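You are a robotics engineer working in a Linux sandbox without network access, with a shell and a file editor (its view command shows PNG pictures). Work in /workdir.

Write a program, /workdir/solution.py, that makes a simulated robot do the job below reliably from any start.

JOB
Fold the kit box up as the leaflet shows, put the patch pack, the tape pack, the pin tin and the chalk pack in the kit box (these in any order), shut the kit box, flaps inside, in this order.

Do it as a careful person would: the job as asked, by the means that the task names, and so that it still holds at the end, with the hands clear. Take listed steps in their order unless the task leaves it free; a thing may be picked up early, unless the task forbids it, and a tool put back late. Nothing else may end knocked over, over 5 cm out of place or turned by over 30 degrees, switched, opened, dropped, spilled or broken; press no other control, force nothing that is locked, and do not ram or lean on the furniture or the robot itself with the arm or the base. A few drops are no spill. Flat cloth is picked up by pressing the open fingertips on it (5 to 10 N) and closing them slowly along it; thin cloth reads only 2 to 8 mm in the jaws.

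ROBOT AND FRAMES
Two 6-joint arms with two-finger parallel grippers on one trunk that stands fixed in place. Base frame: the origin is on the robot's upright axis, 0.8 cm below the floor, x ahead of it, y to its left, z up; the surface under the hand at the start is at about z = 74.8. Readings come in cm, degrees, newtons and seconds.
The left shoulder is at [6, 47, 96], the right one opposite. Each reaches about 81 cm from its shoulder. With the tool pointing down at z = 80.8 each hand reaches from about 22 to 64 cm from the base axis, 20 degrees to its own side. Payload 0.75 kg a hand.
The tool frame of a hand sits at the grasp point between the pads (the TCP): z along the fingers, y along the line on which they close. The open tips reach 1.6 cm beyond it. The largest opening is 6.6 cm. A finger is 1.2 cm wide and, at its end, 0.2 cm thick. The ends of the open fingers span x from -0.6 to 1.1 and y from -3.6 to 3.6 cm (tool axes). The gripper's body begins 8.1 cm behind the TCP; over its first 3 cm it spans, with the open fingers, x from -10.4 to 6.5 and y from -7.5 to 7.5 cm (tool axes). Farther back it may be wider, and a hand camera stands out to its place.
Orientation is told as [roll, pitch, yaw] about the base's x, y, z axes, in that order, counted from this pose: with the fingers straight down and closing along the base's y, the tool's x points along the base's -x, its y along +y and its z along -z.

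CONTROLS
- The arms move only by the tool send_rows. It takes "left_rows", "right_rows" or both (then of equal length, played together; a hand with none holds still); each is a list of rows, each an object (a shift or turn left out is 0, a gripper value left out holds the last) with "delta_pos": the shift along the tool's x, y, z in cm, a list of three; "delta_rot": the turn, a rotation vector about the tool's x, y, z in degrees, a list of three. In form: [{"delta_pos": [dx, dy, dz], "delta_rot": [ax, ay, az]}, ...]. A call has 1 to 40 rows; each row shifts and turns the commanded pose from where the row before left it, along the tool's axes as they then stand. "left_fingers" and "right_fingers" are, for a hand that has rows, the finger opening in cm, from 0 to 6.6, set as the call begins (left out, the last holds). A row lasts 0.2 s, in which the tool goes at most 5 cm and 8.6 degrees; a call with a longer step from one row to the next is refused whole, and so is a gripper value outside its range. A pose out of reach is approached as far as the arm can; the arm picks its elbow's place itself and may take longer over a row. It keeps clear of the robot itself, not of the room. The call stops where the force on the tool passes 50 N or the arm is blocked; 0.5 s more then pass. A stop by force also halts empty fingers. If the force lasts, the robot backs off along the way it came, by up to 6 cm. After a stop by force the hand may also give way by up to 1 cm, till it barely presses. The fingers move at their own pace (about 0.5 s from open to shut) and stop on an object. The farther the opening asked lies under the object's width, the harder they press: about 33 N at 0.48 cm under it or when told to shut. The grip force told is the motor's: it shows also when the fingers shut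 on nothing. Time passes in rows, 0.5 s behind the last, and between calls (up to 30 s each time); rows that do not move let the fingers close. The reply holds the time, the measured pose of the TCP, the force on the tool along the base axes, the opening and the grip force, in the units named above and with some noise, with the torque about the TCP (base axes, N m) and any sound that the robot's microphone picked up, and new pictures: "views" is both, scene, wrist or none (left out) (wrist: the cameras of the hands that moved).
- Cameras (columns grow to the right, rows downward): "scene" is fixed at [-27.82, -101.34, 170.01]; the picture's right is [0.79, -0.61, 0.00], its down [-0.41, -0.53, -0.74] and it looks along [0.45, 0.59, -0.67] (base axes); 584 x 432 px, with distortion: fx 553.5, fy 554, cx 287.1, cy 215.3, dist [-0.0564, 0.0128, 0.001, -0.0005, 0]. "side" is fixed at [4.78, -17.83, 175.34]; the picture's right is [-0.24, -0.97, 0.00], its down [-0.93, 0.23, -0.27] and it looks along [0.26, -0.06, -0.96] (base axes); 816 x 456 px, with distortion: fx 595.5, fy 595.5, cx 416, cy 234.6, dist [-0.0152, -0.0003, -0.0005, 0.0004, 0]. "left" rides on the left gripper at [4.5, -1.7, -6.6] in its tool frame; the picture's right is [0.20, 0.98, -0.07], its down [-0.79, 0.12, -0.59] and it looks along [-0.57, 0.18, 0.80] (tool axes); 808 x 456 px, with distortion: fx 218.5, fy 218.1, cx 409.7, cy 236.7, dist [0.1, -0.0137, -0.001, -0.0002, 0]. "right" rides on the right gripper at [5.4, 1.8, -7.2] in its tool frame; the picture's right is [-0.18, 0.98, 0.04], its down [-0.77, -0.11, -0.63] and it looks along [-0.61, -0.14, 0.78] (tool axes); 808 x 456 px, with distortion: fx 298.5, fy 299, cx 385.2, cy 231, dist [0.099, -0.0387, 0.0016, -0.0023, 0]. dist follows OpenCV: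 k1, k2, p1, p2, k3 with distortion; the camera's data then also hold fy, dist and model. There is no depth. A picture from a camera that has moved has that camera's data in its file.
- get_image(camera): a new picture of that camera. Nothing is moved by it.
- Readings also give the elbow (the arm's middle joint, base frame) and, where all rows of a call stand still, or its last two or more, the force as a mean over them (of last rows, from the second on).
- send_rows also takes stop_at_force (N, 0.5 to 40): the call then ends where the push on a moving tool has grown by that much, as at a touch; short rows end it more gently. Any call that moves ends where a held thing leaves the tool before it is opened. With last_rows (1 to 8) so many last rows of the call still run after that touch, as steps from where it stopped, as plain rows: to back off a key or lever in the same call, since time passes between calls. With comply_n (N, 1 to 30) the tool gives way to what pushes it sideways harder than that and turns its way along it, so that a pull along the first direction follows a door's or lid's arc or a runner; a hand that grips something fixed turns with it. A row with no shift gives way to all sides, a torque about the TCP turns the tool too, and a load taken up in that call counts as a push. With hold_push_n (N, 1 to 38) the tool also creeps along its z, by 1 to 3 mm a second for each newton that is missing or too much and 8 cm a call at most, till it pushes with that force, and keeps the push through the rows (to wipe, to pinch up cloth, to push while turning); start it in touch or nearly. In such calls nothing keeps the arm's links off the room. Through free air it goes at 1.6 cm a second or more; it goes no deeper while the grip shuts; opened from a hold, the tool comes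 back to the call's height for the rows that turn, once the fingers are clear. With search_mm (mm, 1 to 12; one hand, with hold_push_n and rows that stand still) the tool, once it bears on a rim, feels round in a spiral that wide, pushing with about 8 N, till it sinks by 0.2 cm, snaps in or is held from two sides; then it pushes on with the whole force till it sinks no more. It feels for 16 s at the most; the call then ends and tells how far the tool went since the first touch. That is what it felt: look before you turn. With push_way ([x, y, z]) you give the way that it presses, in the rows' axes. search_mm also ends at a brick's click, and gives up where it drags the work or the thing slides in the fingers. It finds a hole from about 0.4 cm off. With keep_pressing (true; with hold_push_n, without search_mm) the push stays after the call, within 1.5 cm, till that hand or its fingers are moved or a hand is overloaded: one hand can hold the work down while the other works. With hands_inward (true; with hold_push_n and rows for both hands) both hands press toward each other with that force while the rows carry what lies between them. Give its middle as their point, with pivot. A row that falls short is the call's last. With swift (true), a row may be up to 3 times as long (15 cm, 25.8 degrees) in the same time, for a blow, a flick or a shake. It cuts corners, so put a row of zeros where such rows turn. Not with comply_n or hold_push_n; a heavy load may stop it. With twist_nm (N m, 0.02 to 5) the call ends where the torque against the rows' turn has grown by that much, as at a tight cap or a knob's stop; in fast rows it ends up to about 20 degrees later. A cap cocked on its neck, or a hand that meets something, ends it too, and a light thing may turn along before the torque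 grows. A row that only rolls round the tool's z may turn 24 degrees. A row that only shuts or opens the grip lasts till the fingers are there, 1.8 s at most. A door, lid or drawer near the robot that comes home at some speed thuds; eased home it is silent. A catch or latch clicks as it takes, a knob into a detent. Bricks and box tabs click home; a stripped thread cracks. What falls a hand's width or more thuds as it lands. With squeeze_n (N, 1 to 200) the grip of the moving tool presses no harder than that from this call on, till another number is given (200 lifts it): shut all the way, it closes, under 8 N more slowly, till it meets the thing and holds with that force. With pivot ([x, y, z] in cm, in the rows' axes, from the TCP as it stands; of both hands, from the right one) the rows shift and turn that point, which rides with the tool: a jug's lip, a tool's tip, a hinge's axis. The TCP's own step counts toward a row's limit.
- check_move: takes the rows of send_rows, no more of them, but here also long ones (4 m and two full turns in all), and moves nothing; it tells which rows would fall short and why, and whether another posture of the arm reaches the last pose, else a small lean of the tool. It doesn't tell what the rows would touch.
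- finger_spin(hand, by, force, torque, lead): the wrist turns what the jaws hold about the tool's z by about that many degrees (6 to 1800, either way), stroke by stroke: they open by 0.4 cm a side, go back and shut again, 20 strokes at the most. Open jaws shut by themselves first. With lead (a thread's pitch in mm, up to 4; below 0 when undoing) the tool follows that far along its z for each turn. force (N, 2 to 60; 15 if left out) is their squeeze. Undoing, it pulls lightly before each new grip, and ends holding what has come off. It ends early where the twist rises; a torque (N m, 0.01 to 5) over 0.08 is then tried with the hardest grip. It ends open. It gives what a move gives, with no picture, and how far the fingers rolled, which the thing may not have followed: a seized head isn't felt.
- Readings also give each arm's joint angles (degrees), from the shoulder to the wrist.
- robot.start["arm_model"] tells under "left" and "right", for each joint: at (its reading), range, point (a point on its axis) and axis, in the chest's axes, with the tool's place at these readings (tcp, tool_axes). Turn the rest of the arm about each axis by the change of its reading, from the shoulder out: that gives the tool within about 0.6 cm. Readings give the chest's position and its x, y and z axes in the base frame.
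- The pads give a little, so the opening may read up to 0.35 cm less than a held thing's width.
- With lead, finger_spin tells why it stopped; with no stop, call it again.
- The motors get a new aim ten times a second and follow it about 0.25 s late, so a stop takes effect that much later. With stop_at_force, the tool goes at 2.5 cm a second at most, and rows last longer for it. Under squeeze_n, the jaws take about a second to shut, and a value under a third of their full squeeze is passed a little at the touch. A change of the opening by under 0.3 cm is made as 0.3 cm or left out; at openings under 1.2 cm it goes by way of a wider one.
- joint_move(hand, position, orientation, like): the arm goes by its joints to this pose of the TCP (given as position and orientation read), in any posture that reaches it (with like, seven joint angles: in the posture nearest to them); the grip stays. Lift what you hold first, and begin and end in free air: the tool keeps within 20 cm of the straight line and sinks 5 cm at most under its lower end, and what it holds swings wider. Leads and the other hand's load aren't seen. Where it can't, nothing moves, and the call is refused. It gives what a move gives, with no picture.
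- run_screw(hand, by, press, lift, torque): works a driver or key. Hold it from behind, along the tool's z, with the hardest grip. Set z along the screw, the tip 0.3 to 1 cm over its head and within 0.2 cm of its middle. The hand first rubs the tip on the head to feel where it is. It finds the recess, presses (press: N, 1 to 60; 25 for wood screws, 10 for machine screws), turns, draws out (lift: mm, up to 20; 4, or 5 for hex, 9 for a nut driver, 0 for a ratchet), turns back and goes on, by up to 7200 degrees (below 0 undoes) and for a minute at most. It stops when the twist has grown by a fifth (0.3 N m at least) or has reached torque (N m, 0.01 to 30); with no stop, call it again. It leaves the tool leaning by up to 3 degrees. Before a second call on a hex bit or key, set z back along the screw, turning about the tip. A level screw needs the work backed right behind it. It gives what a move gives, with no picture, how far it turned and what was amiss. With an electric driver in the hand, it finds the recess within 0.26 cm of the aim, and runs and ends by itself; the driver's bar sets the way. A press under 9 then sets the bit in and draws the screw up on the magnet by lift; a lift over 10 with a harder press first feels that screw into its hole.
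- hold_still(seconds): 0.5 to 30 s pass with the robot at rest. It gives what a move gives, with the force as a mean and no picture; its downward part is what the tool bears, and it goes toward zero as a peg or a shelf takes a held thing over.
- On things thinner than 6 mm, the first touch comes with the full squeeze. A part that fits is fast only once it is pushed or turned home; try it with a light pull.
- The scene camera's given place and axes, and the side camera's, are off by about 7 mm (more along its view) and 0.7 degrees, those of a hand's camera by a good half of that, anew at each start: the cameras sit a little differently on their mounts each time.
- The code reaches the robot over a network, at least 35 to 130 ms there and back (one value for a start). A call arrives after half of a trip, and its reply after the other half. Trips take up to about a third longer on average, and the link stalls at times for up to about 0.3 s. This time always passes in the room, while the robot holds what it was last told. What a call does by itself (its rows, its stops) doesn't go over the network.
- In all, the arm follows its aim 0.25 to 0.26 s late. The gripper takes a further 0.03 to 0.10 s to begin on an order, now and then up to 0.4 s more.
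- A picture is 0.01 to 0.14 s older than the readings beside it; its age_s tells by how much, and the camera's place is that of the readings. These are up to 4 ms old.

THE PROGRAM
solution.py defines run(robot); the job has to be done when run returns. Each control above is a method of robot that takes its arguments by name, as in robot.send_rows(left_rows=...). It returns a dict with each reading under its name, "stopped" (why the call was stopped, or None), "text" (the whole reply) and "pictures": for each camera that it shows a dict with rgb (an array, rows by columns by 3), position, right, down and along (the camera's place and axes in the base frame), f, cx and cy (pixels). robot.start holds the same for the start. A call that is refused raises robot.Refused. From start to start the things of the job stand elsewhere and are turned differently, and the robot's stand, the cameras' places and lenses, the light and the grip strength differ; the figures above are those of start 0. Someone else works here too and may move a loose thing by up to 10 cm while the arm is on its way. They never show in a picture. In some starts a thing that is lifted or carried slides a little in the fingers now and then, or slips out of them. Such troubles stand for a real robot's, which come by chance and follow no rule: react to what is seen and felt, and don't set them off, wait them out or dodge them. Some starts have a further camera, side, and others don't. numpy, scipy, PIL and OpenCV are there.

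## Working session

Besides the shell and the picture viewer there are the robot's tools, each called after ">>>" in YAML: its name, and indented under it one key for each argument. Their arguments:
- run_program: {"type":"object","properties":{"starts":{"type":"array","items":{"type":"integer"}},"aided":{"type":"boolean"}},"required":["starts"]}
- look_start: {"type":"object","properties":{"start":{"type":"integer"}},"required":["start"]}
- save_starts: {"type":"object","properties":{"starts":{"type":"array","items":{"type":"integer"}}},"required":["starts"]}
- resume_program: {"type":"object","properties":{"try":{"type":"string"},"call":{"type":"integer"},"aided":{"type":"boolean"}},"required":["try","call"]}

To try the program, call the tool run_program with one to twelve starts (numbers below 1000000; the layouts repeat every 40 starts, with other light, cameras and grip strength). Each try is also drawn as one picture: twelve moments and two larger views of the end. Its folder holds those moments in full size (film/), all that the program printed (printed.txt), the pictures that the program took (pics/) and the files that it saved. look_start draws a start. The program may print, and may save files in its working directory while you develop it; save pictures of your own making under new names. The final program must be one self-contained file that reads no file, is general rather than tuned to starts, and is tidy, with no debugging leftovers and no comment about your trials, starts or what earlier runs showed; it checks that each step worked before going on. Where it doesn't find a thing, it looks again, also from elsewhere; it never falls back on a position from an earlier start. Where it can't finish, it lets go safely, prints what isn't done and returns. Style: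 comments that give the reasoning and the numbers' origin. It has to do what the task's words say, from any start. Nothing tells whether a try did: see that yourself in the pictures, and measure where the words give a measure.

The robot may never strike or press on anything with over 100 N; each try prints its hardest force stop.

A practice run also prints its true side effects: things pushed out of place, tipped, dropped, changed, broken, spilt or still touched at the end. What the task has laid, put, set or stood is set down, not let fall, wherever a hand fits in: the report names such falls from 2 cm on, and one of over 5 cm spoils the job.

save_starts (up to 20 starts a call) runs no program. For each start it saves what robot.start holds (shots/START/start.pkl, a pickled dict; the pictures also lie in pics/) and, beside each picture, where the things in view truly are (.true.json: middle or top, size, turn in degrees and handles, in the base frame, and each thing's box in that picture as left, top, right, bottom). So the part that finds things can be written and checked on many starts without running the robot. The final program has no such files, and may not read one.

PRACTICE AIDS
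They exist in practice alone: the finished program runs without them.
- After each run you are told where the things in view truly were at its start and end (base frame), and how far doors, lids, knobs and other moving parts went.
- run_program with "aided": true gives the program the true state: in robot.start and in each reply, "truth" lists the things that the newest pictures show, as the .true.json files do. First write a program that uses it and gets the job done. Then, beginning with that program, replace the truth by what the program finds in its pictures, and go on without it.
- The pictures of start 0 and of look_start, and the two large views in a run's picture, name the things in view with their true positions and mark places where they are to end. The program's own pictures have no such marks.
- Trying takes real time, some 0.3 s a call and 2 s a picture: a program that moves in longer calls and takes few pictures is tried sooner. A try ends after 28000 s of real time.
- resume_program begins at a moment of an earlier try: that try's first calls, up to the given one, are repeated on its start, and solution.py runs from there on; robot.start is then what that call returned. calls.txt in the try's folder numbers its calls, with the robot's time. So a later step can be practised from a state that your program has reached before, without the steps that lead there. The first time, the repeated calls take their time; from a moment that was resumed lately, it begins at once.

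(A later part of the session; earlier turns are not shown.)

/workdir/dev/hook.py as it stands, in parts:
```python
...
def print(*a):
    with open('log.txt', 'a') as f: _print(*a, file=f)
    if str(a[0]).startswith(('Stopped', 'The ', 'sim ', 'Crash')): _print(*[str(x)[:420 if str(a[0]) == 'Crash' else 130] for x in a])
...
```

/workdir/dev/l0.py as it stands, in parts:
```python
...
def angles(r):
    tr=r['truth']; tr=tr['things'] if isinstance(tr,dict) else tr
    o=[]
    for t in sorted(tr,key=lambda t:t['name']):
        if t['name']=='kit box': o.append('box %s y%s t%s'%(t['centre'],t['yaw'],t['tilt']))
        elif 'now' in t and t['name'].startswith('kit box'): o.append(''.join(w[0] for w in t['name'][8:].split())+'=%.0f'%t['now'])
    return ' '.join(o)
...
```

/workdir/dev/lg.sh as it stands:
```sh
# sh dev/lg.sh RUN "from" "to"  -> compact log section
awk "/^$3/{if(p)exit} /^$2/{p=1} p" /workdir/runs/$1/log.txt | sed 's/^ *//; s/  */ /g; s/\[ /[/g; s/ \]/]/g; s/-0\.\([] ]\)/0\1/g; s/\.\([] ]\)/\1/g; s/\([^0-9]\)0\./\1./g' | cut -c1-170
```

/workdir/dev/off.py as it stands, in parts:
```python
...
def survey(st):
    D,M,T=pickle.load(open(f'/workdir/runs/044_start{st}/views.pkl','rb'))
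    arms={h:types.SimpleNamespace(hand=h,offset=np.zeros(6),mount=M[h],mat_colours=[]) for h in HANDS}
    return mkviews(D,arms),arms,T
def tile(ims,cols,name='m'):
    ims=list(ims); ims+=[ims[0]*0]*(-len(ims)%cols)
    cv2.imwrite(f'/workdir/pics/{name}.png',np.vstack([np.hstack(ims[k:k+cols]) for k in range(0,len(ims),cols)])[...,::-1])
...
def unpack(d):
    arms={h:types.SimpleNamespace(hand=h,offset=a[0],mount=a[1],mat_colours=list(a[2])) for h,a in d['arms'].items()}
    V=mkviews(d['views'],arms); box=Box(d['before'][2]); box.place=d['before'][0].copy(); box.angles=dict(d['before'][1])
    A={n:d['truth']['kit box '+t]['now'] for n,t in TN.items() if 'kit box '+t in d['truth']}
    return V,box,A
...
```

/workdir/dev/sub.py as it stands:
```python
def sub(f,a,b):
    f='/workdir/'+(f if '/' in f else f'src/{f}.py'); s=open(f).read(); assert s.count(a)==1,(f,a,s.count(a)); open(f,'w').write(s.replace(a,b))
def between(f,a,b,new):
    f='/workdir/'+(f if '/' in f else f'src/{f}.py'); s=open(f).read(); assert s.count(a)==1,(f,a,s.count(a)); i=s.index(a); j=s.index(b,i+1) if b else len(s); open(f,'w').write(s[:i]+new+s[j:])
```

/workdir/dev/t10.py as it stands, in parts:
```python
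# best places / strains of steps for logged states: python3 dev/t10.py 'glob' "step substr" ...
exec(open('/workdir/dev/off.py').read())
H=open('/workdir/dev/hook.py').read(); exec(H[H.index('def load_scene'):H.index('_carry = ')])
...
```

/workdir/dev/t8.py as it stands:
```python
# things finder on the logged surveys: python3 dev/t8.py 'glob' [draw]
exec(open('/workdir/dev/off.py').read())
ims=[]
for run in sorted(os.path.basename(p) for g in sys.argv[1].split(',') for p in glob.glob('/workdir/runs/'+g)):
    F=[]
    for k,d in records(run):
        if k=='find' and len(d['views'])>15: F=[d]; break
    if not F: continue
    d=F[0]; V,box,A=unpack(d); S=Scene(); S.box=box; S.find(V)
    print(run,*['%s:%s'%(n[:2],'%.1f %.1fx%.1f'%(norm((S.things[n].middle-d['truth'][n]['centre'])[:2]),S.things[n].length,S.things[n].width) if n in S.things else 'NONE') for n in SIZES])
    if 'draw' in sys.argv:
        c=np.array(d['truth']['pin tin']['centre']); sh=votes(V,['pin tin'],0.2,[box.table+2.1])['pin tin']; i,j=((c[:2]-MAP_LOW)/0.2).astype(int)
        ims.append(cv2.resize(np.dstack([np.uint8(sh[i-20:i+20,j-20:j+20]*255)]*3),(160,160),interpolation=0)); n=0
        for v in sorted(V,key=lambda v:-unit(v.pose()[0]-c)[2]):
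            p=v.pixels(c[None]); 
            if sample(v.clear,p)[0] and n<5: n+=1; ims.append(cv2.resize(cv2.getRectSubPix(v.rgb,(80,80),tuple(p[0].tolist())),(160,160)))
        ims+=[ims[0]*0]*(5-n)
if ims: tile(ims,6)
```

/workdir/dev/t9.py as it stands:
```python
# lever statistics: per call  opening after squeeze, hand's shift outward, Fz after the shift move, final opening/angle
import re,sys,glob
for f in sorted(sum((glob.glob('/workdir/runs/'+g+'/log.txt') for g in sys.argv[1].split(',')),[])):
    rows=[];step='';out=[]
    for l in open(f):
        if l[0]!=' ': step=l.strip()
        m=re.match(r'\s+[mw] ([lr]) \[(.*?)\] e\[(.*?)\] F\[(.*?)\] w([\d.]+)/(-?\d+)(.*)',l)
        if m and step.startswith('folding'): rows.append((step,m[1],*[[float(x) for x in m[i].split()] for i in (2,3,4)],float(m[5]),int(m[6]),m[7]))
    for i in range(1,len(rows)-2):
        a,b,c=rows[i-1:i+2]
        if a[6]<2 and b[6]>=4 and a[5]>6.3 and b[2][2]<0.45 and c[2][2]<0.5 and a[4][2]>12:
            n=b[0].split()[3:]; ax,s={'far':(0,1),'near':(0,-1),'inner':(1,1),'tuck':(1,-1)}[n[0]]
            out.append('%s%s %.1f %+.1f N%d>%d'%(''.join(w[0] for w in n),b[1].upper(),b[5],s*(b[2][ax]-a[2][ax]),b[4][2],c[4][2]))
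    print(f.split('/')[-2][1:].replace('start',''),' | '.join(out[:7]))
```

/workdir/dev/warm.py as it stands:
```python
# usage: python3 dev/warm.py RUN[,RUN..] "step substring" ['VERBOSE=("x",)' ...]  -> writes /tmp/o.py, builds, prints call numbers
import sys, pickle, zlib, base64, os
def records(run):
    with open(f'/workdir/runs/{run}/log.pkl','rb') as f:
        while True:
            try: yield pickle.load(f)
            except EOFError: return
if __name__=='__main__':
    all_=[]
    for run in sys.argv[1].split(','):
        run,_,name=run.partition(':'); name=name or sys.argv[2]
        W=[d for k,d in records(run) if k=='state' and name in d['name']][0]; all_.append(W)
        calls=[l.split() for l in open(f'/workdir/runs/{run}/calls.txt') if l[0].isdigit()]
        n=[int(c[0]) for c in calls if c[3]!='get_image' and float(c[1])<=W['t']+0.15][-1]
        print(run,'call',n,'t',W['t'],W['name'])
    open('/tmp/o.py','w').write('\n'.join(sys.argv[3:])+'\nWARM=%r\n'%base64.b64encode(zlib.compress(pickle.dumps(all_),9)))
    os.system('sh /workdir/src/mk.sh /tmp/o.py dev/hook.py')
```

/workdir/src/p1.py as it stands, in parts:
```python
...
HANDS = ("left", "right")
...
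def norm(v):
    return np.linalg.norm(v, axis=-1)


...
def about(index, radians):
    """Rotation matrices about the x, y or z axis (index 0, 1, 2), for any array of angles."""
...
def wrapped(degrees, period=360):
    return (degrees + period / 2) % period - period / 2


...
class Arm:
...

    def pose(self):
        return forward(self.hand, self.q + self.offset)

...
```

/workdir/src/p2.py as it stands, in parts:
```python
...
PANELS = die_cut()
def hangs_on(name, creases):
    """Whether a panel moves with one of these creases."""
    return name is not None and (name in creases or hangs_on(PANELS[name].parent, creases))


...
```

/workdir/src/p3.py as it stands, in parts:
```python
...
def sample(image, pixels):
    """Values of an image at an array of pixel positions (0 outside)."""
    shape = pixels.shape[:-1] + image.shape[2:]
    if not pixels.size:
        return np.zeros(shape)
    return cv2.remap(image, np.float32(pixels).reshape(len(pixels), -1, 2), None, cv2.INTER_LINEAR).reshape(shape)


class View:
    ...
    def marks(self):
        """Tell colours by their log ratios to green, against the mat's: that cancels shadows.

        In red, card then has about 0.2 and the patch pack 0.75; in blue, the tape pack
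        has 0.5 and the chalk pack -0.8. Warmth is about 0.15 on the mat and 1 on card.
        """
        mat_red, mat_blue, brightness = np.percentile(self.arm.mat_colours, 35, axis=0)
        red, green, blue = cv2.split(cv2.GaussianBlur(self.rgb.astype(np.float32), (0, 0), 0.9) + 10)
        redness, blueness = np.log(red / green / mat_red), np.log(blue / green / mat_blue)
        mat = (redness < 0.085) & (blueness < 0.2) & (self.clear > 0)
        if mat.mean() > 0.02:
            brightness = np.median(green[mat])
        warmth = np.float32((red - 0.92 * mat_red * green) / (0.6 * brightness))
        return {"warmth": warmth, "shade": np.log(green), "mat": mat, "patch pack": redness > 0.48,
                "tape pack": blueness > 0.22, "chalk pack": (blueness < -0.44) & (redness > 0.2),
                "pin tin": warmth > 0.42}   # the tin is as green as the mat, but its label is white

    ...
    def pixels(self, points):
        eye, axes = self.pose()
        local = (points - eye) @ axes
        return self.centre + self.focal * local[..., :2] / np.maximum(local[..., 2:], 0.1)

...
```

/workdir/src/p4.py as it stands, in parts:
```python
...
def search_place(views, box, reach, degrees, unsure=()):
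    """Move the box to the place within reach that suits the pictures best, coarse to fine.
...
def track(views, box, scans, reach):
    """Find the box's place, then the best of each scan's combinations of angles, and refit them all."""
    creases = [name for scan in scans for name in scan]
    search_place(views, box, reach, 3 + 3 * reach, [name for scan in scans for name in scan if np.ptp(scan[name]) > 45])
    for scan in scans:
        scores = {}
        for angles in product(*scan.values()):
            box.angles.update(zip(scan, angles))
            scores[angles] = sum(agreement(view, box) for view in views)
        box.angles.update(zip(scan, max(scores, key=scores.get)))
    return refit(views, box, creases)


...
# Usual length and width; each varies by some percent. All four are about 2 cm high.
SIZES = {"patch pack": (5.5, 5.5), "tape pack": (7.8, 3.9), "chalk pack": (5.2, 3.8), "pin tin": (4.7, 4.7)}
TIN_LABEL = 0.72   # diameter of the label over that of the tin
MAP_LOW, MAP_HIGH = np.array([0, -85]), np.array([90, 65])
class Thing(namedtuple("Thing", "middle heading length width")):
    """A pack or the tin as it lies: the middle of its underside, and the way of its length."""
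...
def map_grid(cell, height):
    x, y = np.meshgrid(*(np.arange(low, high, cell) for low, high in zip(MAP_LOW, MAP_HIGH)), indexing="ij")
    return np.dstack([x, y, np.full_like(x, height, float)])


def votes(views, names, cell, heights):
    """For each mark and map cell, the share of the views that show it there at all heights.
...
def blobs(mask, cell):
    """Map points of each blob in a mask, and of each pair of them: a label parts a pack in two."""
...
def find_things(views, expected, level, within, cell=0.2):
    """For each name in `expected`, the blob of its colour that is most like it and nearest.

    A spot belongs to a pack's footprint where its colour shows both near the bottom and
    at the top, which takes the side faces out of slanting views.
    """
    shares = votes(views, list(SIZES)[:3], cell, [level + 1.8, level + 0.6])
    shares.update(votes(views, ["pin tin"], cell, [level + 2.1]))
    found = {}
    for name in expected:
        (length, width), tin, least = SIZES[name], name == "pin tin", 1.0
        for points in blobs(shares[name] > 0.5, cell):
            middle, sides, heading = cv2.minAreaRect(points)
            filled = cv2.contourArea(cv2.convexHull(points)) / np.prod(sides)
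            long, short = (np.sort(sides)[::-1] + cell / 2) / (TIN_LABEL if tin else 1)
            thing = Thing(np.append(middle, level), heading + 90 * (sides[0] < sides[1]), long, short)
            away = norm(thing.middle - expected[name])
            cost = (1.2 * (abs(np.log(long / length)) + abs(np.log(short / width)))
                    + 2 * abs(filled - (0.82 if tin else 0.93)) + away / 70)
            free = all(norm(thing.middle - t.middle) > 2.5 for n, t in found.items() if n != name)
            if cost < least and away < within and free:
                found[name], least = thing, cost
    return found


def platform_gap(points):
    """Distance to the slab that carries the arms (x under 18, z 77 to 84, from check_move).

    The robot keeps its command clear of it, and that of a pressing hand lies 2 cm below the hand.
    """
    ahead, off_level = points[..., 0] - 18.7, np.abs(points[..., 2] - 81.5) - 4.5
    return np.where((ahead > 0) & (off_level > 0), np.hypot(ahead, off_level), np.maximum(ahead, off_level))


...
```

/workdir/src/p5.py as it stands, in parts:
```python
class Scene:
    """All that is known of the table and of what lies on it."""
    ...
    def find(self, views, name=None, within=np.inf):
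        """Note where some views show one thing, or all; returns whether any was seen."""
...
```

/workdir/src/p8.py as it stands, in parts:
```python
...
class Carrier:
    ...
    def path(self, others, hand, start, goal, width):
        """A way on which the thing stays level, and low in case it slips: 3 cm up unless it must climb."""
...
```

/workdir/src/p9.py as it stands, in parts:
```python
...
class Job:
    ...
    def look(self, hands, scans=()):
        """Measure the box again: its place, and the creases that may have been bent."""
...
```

View /workdir/pics/m.png

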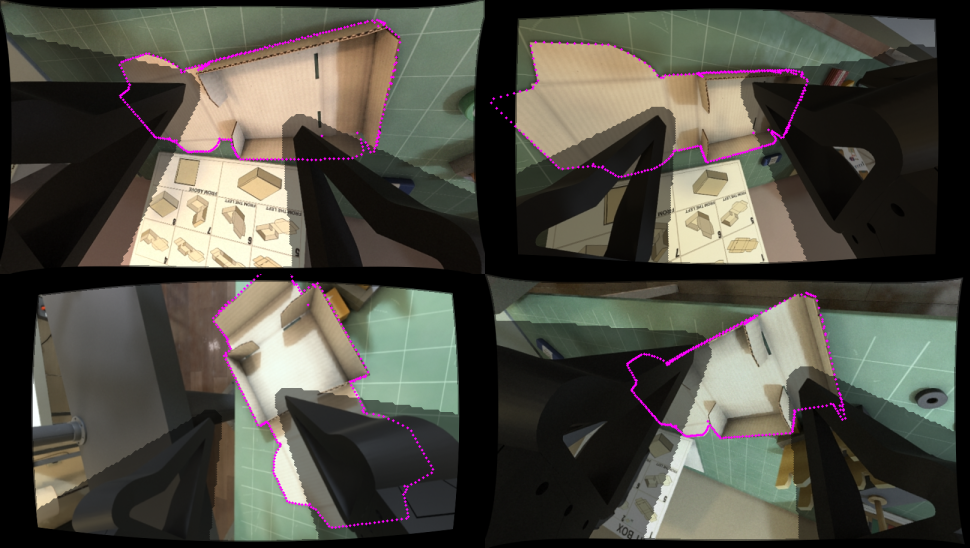

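```bash
cd /workdir && python3 - <<'E'
import sys; sys.path.insert(0,'dev')
from sub import *
sub('p4','''    creases = [name for scan in scans for name in scan]
    search_place(''','''    creases = [name for scan in scans for name in scan]
    creases += [name for name in PANELS if hangs_on(name, ["back"]) and box.angles[name] > 15 and name not in creases]
    search_place(''')
sub('p3','''                "pin tin": warmth > 0.42}   # the tin is as green as the mat, but its label is white''',
'''                "pale": warmth > 0.25, "white": warmth > 0.45}''')
sub('p4','''    shares.update(votes(views, ["pin tin"], cell, [level + 2.1]))
''','''    # The tin is as green as the mat. How much its white label stands out depends on the exposure.
    labels = votes(views, ["pale", "white"], cell, [level + 2.1]).values()
''')
sub('p4','''        for points in blobs(shares[name] > 0.5, cell):''','''        for points in [blob for share in (labels if tin else [shares[name]]) for blob in blobs(share > 0.5, cell)]:''')
s=open('dev/t8.py').read(); open('dev/t8.py','w').write(s.replace("votes(V,['pin tin'],0.2,[box.table+2.1])['pin tin']","votes(V,['pale'],0.2,[box.table+2.1])['pale']"))
E
python3 dev/t8.py '053*,050*' ; OMP_NUM_THREADS=1 python3 dev/t6.py '050*,055*,054*'
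```

```text
050_start105 pa:1.1 5.5x5.3 ta:1.0 7.9x3.8 ch:1.3 5.7x4.4 pi:1.1 4.7x4.5
050_start113 pa:0.1 5.5x5.4 ta:0.3 7.7x3.7 ch:0.2 5.4x4.3 pi:0.1 5.0x5.0
050_start43 pa:0.3 5.2x5.0 ta:0.1 7.7x3.5 ch:0.3 4.9x3.9 pi:0.4 4.9x4.6
050_start48 pa:0.1 5.1x4.9 ta:0.2 8.0x4.1 ch:0.2 5.5x3.9 pi:0.1 4.7x4.7
050_start57 pa:0.2 6.2x6.1 ta:0.2 7.6x3.6 ch:0.2 5.8x3.9 pi:0.2 4.9x4.6
050_start70 pa:0.4 5.8x5.7 ta:0.6 7.7x3.8 ch:0.5 5.8x4.4 pi:0.3 4.9x4.9
050_start80 pa:0.6 5.8x5.8 ta:0.6 7.1x3.3 ch:0.7 5.2x4.0 pi:0.4 4.9x4.9
050_start91 pa:0.3 5.4x5.2 ta:0.5 8.1x3.8 ch:0.2 5.8x4.3 pi:0.3 4.9x4.6
053_start122 pa:0.2 5.2x5.2 ta:0.1 8.1x3.8 ch:0.4 4.8x3.6 pi:0.1 4.3x4.3
053_start123 pa:0.3 5.5x5.2 ta:0.1 7.9x3.9 ch:0.4 5.5x4.4 pi:41.6 5.0x4.6
053_start124 pa:0.6 5.5x5.5 ta:0.7 7.8x3.8 ch:0.9 5.3x3.9 pi:0.8 4.9x4.9
053_start125 pa:0.1 5.2x5.2 ta:0.2 7.8x4.0 ch:0.3 5.0x3.5 pi:0.1 4.9x4.9
053_start126 pa:0.5 5.4x5.2 ta:0.9 7.5x3.8 ch:NONE pi:0.5 4.9x4.9
053_start127 pa:0.2 5.5x5.3 ta:0.1 7.4x3.4 ch:0.4 5.3x3.8 pi:0.1 4.7x4.6
053_start129 pa:0.1 5.7x5.7 ta:0.3 8.3x4.1 ch:0.0 5.3x3.9 pi:0.1 4.7x4.7
053_start130 pa:0.4 5.9x5.7 ta:0.3 7.9x3.9 ch:0.3 5.6x4.3 pi:0.3 4.5x4.3
fold side 49 med 1.9 p80 2.7 bad 0
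fold inner 16 med 0.9 p80 2.0 bad 0
turn side 38 med 1.4 p80 2.7 bad 0
turn ear 38 med -0.3 p80 2.1 bad 0
lift front 6 med 0.2 p80 1.4 bad 0
lift inner 6 med 0.4 p80 1.6 bad 0
lock front 23 med 0.1 p80 1.6 bad 1 50_91@1228:47/38
lock rim 23 med 1.5 p80 14.7 bad 14 50_91@1228:82/2 50_105@1344:59/34 50_113@1373:20/1 50_57@1333:19/2 50_105@1518:19/34 50_43@1625:21/36
lock inner 23 med 2.7 p80 14.6 bad 16 50_105@1518:95/77 50_57@1677:92/76 50_57@1452:92/76 50_113@1373:63/79 50_43@1625:92/77 50_43@1536:91/77
lock side 46 med 1.5 p80 3.8 bad 1 50_113@1373:85/75
fold wing 6 med -0.1 p80 2.2 bad 0
fold tuck 6 med 1.5 p80 2.2 bad 0
rais lid 3 med 0.1 p80 6.1 bad 1 50_80@1869:37/28
brin back 11 med 2.8 p80 45.7 bad 5 50_91@2386:92/44 50_91@2345:93/45 50_91@2474:90/45 50_80@2522:77/48 50_80@2323:59/40
brin lid 11 med 1.8 p80 53.9 bad 5 50_91@2474:86/30 50_91@2386:84/30 50_91@2345:84/30 50_80@2522:12/38 50_80@2323:46/25
brin tuck 11 med 1.1 p80 2.1 bad 0
brin wing 22 med 3.0 p80 14.2 bad 9 50_80@2323:40/64 50_91@2386:83/63 50_91@2345:83/63 50_91@2474:82/63 50_80@2522:80/65 50_80@2323:76/64
rais back 1 med -0.0 p80 0.0 bad 0
share [0.27 0.55 0.71 0.79] time [0.82 5.51] 50_80@1869:0.27 50_80@2323:0.32 50_80@2522:0.35 50_91@2345:0.30 50_91@2386:0.27 50_91@2474:0.32 54_130@2028:0.40
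```

```bash
cd /workdir && cat > dev/t11.py <<'E'
# top-view mosaics of logged surveys with found things: python3 dev/t11.py RUN ...
exec(open('/workdir/dev/off.py').read())
ims=[]
for run in sys.argv[1:]:
    d=[d for k,d in records(run) if k=='find' and len(d['views'])>15][0]
    V,box,A=unpack(d); S=Scene(); S.box=box; S.find(V); g=np.float32(map_grid(0.125,box.table+2.1))[120:560]; acc=0; W=1e-6
    for v in V:
        p=np.float32(v.pixels(g)); s=np.float32(v.pose()[0])-g; w=(s[...,2]/norm(s))**16*sample(v.clear,p); acc=acc+w[...,None]*sample(v.rgb,p); W=W+w
    im=np.uint8(acc/W[...,None]).copy()
    for n,t in S.things.items(): i,j=((t.middle[:2]-MAP_LOW)/0.125).astype(int); cv2.circle(im,(int(j),int(i-120)),30,(255,0,255),1)
    ims.append(im[::-1,::-1])
tile(ims,1)
E
python3 dev/t11.py 053_start123 053_start126
```

```text
(no output)
```

View /workdir/pics/m.png

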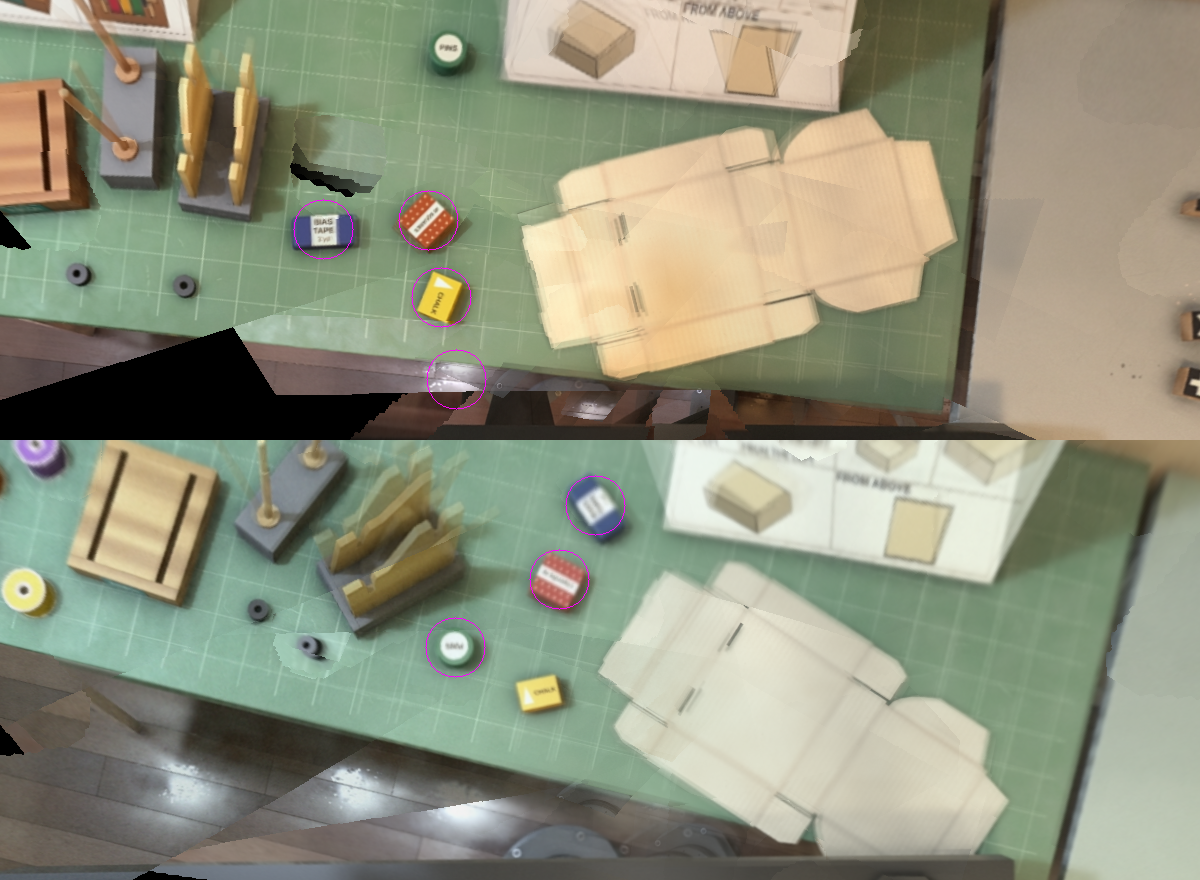

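```bash
cd /workdir && cat > /tmp/f.py <<'E'
exec(open('/workdir/dev/off.py').read())
for run in sorted(os.path.basename(p) for g in ('050*','053*') for p in glob.glob('/workdir/runs/'+g)):
    for k,d in records(run):
        if k=='find' and len(d['views'])>15: break
    V,box,A=unpack(d); out=[]
    for h in HANDS:
        R={}
        for v in V:
            if v.arm.hand!=h: continue
            mr,mb,br=np.percentile(v.arm.mat_colours,35,axis=0); r,g,b=cv2.split(cv2.GaussianBlur(v.rgb.astype(np.float32),(0,0),.9)+10); red,blu=np.float32(np.log(r/g/mr)),np.float32(np.log(b/g/mb))
            for n,f in (('patch pack',red),('tape pack',blu),('chalk pack',-blu),('chalk pack ',red),('pin tin',v.marks['warmth']),('kit box',red),('kit box ',-blu)):
                c=np.array(d['truth'][n.strip()]['centre']); P=v.pixels(c+np.array(list(product(np.linspace(-2.5,2.5,11),np.linspace(-2.5,2.5,11),[1]))))
                if sample(v.clear,P).all() and norm(v.pose()[0]-c)<55: R.setdefault(n,[]).append(np.percentile(sample(f,P),82))
        out.append(' '.join('%4.2f'%np.median(R[n]) if n in R else '  - ' for n in ('patch pack','tape pack','chalk pack','chalk pack ','pin tin','kit box','kit box ')))
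    print(run[-3:],' | '.join(out).replace('0.','.'))
E
python3 /tmp/f.py
```

```text
105 .67 .37 .73 .35 .71 .27 .11 | .59 .44   -    -  .66 .31 .10
113 .69 .40   -    -  .91 .35 .13 |   -  .30   -    -  .85 .36 .20
t43 .73 .31 .58 .44 .64 .32 .07 |   -    -    -    -  .65 .34 .04
t48 .64 .37 .97 .37 .53 .30 .11 | .67 .31   -    -    -  .39 .14
t57 .81 .38 .67 .49 .57 .28 .06 |   -  .39 .54 .44 .55 .22 -.03
t70 .81 .42 .86 .40 .66 .25 .06 |   -    -  .59 .36 .55 .24 .09
t80 .76 .36 .56 .42 .61 .29 .09 | .73 .33 .54 .50   -  .31 .06
t91 .73 .47 1.00 .40 .66 .30 .03 | .68 .56 .79 .43 .63 .28 -.05
122   -  .35 .62 .37 .35 .26 .03 | .57 .38 .57 .34   -  .23 .03
123 .89 .58 .83 .35 .55 .32 -.04 |   -    -  .44 .23 .39 .25 .02
124 .67 .38 .65 .32 .41 .18 .03 |   -  .31   -    -  .39 .21 .03
125 .77 .50 .57 .49 .68 .28 -.07 | .74   -  .47 .44 .57 .27 -.06
126 .72 .44 .40 .31 .48 .22 -.03 | .59 .35 .41 .29 .45 .20 -.06
127 .69 .39 .82 .31 .36 .22 .04 | .65   -    -    -  .39 .19 .06
129 .88 .46 .69 .46 .63 .29 .01 | .77   -  .62 .45   -  .31 .05
130 .72 .42 .87 .37 .47 .23 .10 |   -  .32 .65 .37 .47 .23 .14
```

```bash
cd /workdir && python3 - <<'E'
import sys; sys.path.insert(0,'dev')
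from sub import *
between('p3','''        In red, card then has about 0.2''','''        mat_red, mat_blue, brightness''','''        In red, card then has 0.2 to 0.4 and the patch pack 0.6 to 0.9; in blue, the tape pack has
        0.3 to 0.6 and the chalk pack -0.4 to -1. Warmth is about 0.15 on the mat and 0.35 to 0.9 on
        the tin's white label. With such ranges each thing gets a strict mark (1) and a lax one (0).
        """
''')
between('p3','''        return {"warmth": warmth,''','''    def pose(self):''','''        marks = {"warmth": warmth, "shade": np.log(green), "mat": mat}
        for name, values, limits in (("patch pack", redness, (0.41, 0.52)), ("tape pack", blueness, (0.16, 0.24)),
                                     ("chalk pack", -blueness * (redness > 0.15), (0.27, 0.45)),
                                     ("pin tin", warmth, (0.25, 0.45))):
            marks.update({(name, strict): values > limit for strict, limit in enumerate(limits)})
        return marks

''')
between('p4','''    shares = votes(views, list(SIZES)[:3]''','''def platform_gap''','''    shares = votes(views, list(product(list(SIZES)[:3], (0, 1))), cell, [level + 1.8, level + 0.6])
    shares.update(votes(views, [("pin tin", 0), ("pin tin", 1), "mat"], cell, [level + 2.1]))
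    circle = about(2, np.linspace(0, 2 * np.pi, 24, endpoint=False))[:, :2, 0]
    found = {}
    for name in expected:
        (length, width), tin, least = SIZES[name], name == "pin tin", 1.0
        for strict, points in [(s, blob) for s in (0, 1) for blob in blobs(shares[name, s] > 0.5, cell)]:
            middle, sides, heading = cv2.minAreaRect(points)
            filled = cv2.contourArea(cv2.convexHull(points)) / np.prod(sides)
            long, short = (np.sort(sides)[::-1] + cell / 2) / (TIN_LABEL if tin else 1)
            thing = Thing(np.append(middle, level), heading + 90 * (sides[0] < sides[1]), long, short)
            away = norm(thing.middle - expected[name])
            # Round a pack there is the mat, and round the label the tin, which is just as green.
            ring = (middle + circle * (2.1 if tin else thing.radius + 0.7) - MAP_LOW) / cell
            not_green = 1 - ndimage.map_coordinates(shares["mat"], ring.T, order=1).mean()
            cost = (1.2 * (abs(np.log(long / length)) + abs(np.log(short / width))) + 0.05 * (1 - strict)
                    + 2 * abs(filled - (0.82 if tin else 0.93)) + away / 70 + not_green * (0.8 if tin else 0.2))
            free = all(norm(thing.middle - t.middle) > 2.5 for n, t in found.items() if n != name)
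            if cost < least and away < within and free:
                found[name], least = thing, cost
    return found


''')
s=open('dev/t8.py').read(); open('dev/t8.py','w').write(s.replace("['pale']","[('pin tin',0)]"))
E
python3 dev/t8.py '053*,050*' | awk '{print $1,$2,$4,$6,$8}' | paste - - ; cat > dev/t12.py <<'E'
# later finds (before pick / in box) vs truth: python3 dev/t12.py 'glob'
exec(open('/workdir/dev/off.py').read())
for run in sorted(os.path.basename(p) for g in sys.argv[1].split(',') for p in glob.glob('/workdir/runs/'+g)):
    out=[]
    for k,d in records(run):
        if k!='find' or not d['args'][0] or len(d['views'])>4: continue
        V,box,A=unpack(d); S=Scene(); S.box=box; S.things={n:Thing(*t) for n,t in d['things'].items()}; n=d['args'][0][0]
        r=S.find(V,*d['args'][0],**d['args'][1]); T=d['truth'][n]; t=S.things.get(n)
        out.append(n[:2]+'*'*(d['args'][1].get('within')==4)+('%.1f/%d'%(norm((t.middle-T['centre'])[:2]),abs(wrapped(t.heading-T['yaw'],90 if n[1]=='a' and n[0]=='p' else 180))*(n!='pin tin')) if r else 'NONE')+'?'*(T['t']<d['t']-8))
    if out: print(run[1:3],run[-3:],' '.join(out).replace('0.','.'))
E
python3 dev/t12.py '050*,053*,055*'
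```

```text
050_start105 pa:1.1 ta:1.0 ch:1.3 pi:1.1	050_start113 pa:0.1 ta:0.3 ch:0.2 pi:0.1
050_start43 pa:0.4 ta:0.1 ch:0.3 pi:0.4	050_start48 pa:0.1 ta:0.2 ch:0.2 pi:0.1
050_start57 pa:0.3 ta:0.1 ch:0.3 pi:0.2	050_start70 pa:0.4 ta:0.6 ch:0.5 pi:0.3
050_start80 pa:0.6 ta:0.5 ch:0.7 pi:0.4	050_start91 pa:0.3 ta:0.5 ch:0.2 pi:0.3
053_start122 pa:0.2 ta:0.0 ch:0.3 pi:0.1	053_start123 pa:0.3 ta:0.0 ch:0.4 pi:0.5
053_start124 pa:0.6 ta:0.6 ch:0.8 pi:0.8	053_start125 pa:0.1 ta:0.2 ch:0.2 pi:0.1
053_start126 pa:0.5 ta:0.9 ch:0.1 pi:0.5	053_start127 pa:0.2 ta:0.2 ch:0.2 pi:0.1
053_start129 pa:0.1 ta:0.2 ch:0.0 pi:0.1	053_start130 pa:0.4 ta:0.3 ch:0.3 pi:0.3
50 105 pi1.1/0 pa1.1/0
50 113 pa.2/0 pi.1/0 ta.4/0
50 t43 pa.3/1 ch.2/0
50 t48 pi.1/0
50 t57 pi.3/0 ta.3/0
50 t70 pa.5/0 ta.8/0 pi.5/0 ch.8/0
50 t80 pi.3/0 ch.5/0 taNONE ta.4/1 pa.6/1 taNONE ta.5/0 ta.6/4 ta.4/0 ta*.2/0 pi.3/0 pi*.3/0 pa.5/0 pa*.3/0 ch.5/1 ch.5/1 ch.4/0 ch*.5/1
50 t91 pa.5/0 ch.3/0 pi.2/0 taNONE ta.4/1 ta*.2/0 pi.3/0 pi*.3/0 pa.2/1 pa*.5/2 ch.4/1 ch*.3/0
53 123 pa.2/1 ch.1/0 ta.7/0 ta.2/1 ta*.1/0 pi.5/0 pi.2/0 pi*.1/0 pa.3/1 pa.3/0 pa.2/0 pa.3/0 pa*.2/1 ch.2/1 ch*.1/0
53 124 ta.6/1 pa.8/1 pi.7/0 ta.3/1 ta*.7/0 pi.9/0 pi*.7/0 pa1.0/0 pa*.4/1 ch.8/0 ch.9/0 ch.9/1 ch.8/1 ch.8/1 ch.8/0 ch*.7/0
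53 125 ch.1/0
53 126 pi.4/0 pa.5/0 ta1.0/1 taNONE ta.6/0 taNONE ta.7/0 ta.8/1 ta*.4/0 pi.8/0 pi.3/0 pi.2/0 pi.6/0 pi*.4/0 pa.9/0 pa*.5/0
53 129 pa.2/1 ch.2/0
53 130 ta.4/0 pi.2/0 ta.4/0 ta*.3/0 pi.4/0 pi*.4/0 pa.4/0 pa*.4/0 ch.3/0 ch*.3/0
55 130 ta.3/0 ta*.5/0 pi.4/0 piNONE piNONE piNONE? piNONE? piNONE piNONE piNONE? piNONE? piNONE? piNONE? piNONE? piNONE?
```

```bash
cd /workdir
sh dev/lg.sh 053_start125 "folding up the far" zzz | head -34; echo; sh dev/lg.sh 053_start129 "folding up the far" "folding up the inner" | grep -B9 -A1 "the move was" | head -24; python3 dev/t9.py '053*' 2>&1 | tail -22 | cut -c1-170
```

```text
folding up the far side
setting the chalk pack aside
find ('chalk pack',) {'within': 12} True ('ch', array([37.8, 10.1]), 63, 4.9, 3.7, 'd', array([.3, 0]))
m l [-12.1 19.5 3] e[.1 .1 0] F[0 0 1] w5.80/0 
m l [-12.1 19.6 .3] e[.1 .2 -.1] F[0 -1 2] w5.80/0 
m l [-12.2 19.7 .2] e[0 .2 -.2] F[0 0 2] w3.67/6 
m l [-24.4 24.5 3.5] e[0 0 -.1] F[4 -2 -3] w3.67/7 
m l [-24.4 24.5 3.1] e[0 0 -.1] F[-1 1 0] w3.67/7 
m l [-24.5 24.6 .4] e[-.1 0 0] F[1 0 1] w3.67/7 
m l [-24.5 24.5 .3] e[-.1 0 -.1] F[1 0 1] w4.47/0 
m l [-24.5 24.5 9.1] e[-.1 0 .1] F[1 0 -2] w4.47/0 
m r [10.9 0 .7] e[-.1 0 -.1] F[1 2 1] w6.60/0 
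m r [10.9 -.1 .3] e[-.1 -.1 .1] F[-4 -6 5] w6.58/0 
m r [10.9 -.1 .2] e[-.1 -.1 .1] F[-5 -5 21] w6.53/0 
m r [11.4 -.1 .2] e[.3 -.1 .1] F[2 1 17] w5.12/8 
the move was stopped in row 3 (right hand): the held thing left the tool; the commanded pose is now the measured one
m r [11.1 -.7 8.8] e[-.1 -.1 -.2] F[1 0 -3] w1.22/0 
[258] look .94 [41.3 -11.8 -19.8] d[-1.5 .5 -.2] fs=0(0) |
m r [11.1 0 .8] e[.1 0 0] F[0 0 2] w6.60/0 
m r [11.2 .1 .2] e[.1 .1 .1] F[0 0 4] w6.58/0 
m r [11.2 .1 .2] e[.1 .1 .1] F[-1 -1 19] w6.58/0 
m r [11.2 .1 .2] e[.2 .1 .1] F[-2 -3 23] w6.58/0 
m r [11.3 0 .2] e[.2 0 .1] F[-1 -3 20] w5.33/8 
m r [11.1 -.5 .3] e[.8 -.5 .2] F[6 3 6] w4.47/3 
m r [9.5 -.4 .4] e[-.3 -.4 -.2] F[-1 -2 18] w.39/0 
the panel's edge slipped off the finger
m r [9.7 -.1 9.1] e[-.1 -.1 .1] F[0 1 -2] w.00/17 
[290] look .88 [40.6 -11.8 -20.7] d[-.7 .1 -.9] fs=0(0) |
moving the box to [42.0, -22.0, -7.5]
m r [-.2 -.1 .9] e[-.2 -.1 -.1] F[0 1 2] w6.60/0 
m r [-.2 -.3 .3] e[-.2 -.3 0] F[-3 -5 7] w6.58/0 
m r [-.1 -.2 .3] e[-.1 -.2 0] F[-4 -6 16] w6.55/0 
m r [-2.5 9.2 .3] e[-.3 .6 0] F[1 4 2] w6.58/0 
m r [-2.3 7.3 .3] e[-.6 .7 0] F[2 7 5] w6.58/0 

m r [11.1 .1 .2] e[0 .1 .1] F[-2 -2 21] w6.53/0 
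m r [11.1 .1 .2] e[0 .1 .1] F[-2 -2 26] w6.08/8 
m r [11 0 .3] e[.4 0 .1] F[8 4 10] w6.01/9 
m r [10.8 -.1 .9] e[.2 -.1 .1] F[10 6 15] w5.89/8 fs=14
m r [10.6 -.1 1.4] e[.2 -.1 .1] F[9 4 23] w5.80/9 fs=25
m r [10.3 -.1 1.8] e[.2 -.1 .1] F[5 3 28] w5.71/8 fs=36
m r [10 -.1 2.2] e[.2 -.1 .1] F[4 2 27] w5.58/9 fs=47
m r [9.6 -.1 2.5] e[.2 -.1 .1] F[2 1 33] w5.44/9 fs=58
w r [9.6 -.1 2.5] e[.2 -.1 .1] F[3 0 34] w5.44/8 
the move was stopped in row 2 (right hand): the force on the tool passed its limit at 53 N (the readings are from after the stop); the commanded pose is now the measured 
m r [9.7 -.1 8.4] e[-.1 -.1 -.6] F[3 2 -2] w5.72/0 fs=31
53_122 
53_123 fsR 0.0 +0.9 N12>5 | fsR 6.5 +0.0 N25>7 | nsR 5.8 -0.4 N21>23 | iR 5.5 +0.5 N19>4 | nwR 6.5 -0.0 N25>25 | fwR 6.3 -0.1 N24>11 | tR 6.5 +0.1 N23>22
53_124 fsR 6.3 +0.1 N22>11 | nsR 6.1 -0.0 N23>22 | iR 6.2 +0.1 N22>10 | nwR 6.0 -0.0 N21>22 | nwR 5.9 -0.3 N24>24 | fwR 6.3 +0.0 N25>13 | tR 5.9 -0.2 N22>26
53_125 fsR 5.3 +0.1 N20>6 | fsR 5.3 +0.3 N19>5 | fsR 5.4 +0.2 N23>8 | fsR 5.5 +0.2 N21>8 | fsR 5.7 +0.0 N22>10 | fsR 5.7 +0.1 N21>7
53_126 fsR 5.6 +0.3 N22>7 | nsR 6.2 -0.2 N24>19 | iR 6.2 +0.1 N22>6 | nwR 6.0 -0.3 N20>25 | fwR 5.9 +0.3 N22>6 | tR 5.8 -0.4 N23>25
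53_127 
53_129 fsR 6.1 +0.0 N26>10 | nsR 6.2 -0.2 N21>20 | iR 6.0 +0.2 N19>6
53_130 fsR 6.2 -0.2 N25>8 | nsR 5.9 -0.0 N24>24 | iR 6.4 +0.0 N25>9 | nwR 6.3 +0.1 N24>20 | fwR 6.5 +0.0 N24>13 | tR 6.5 +0.1 N27>24
```

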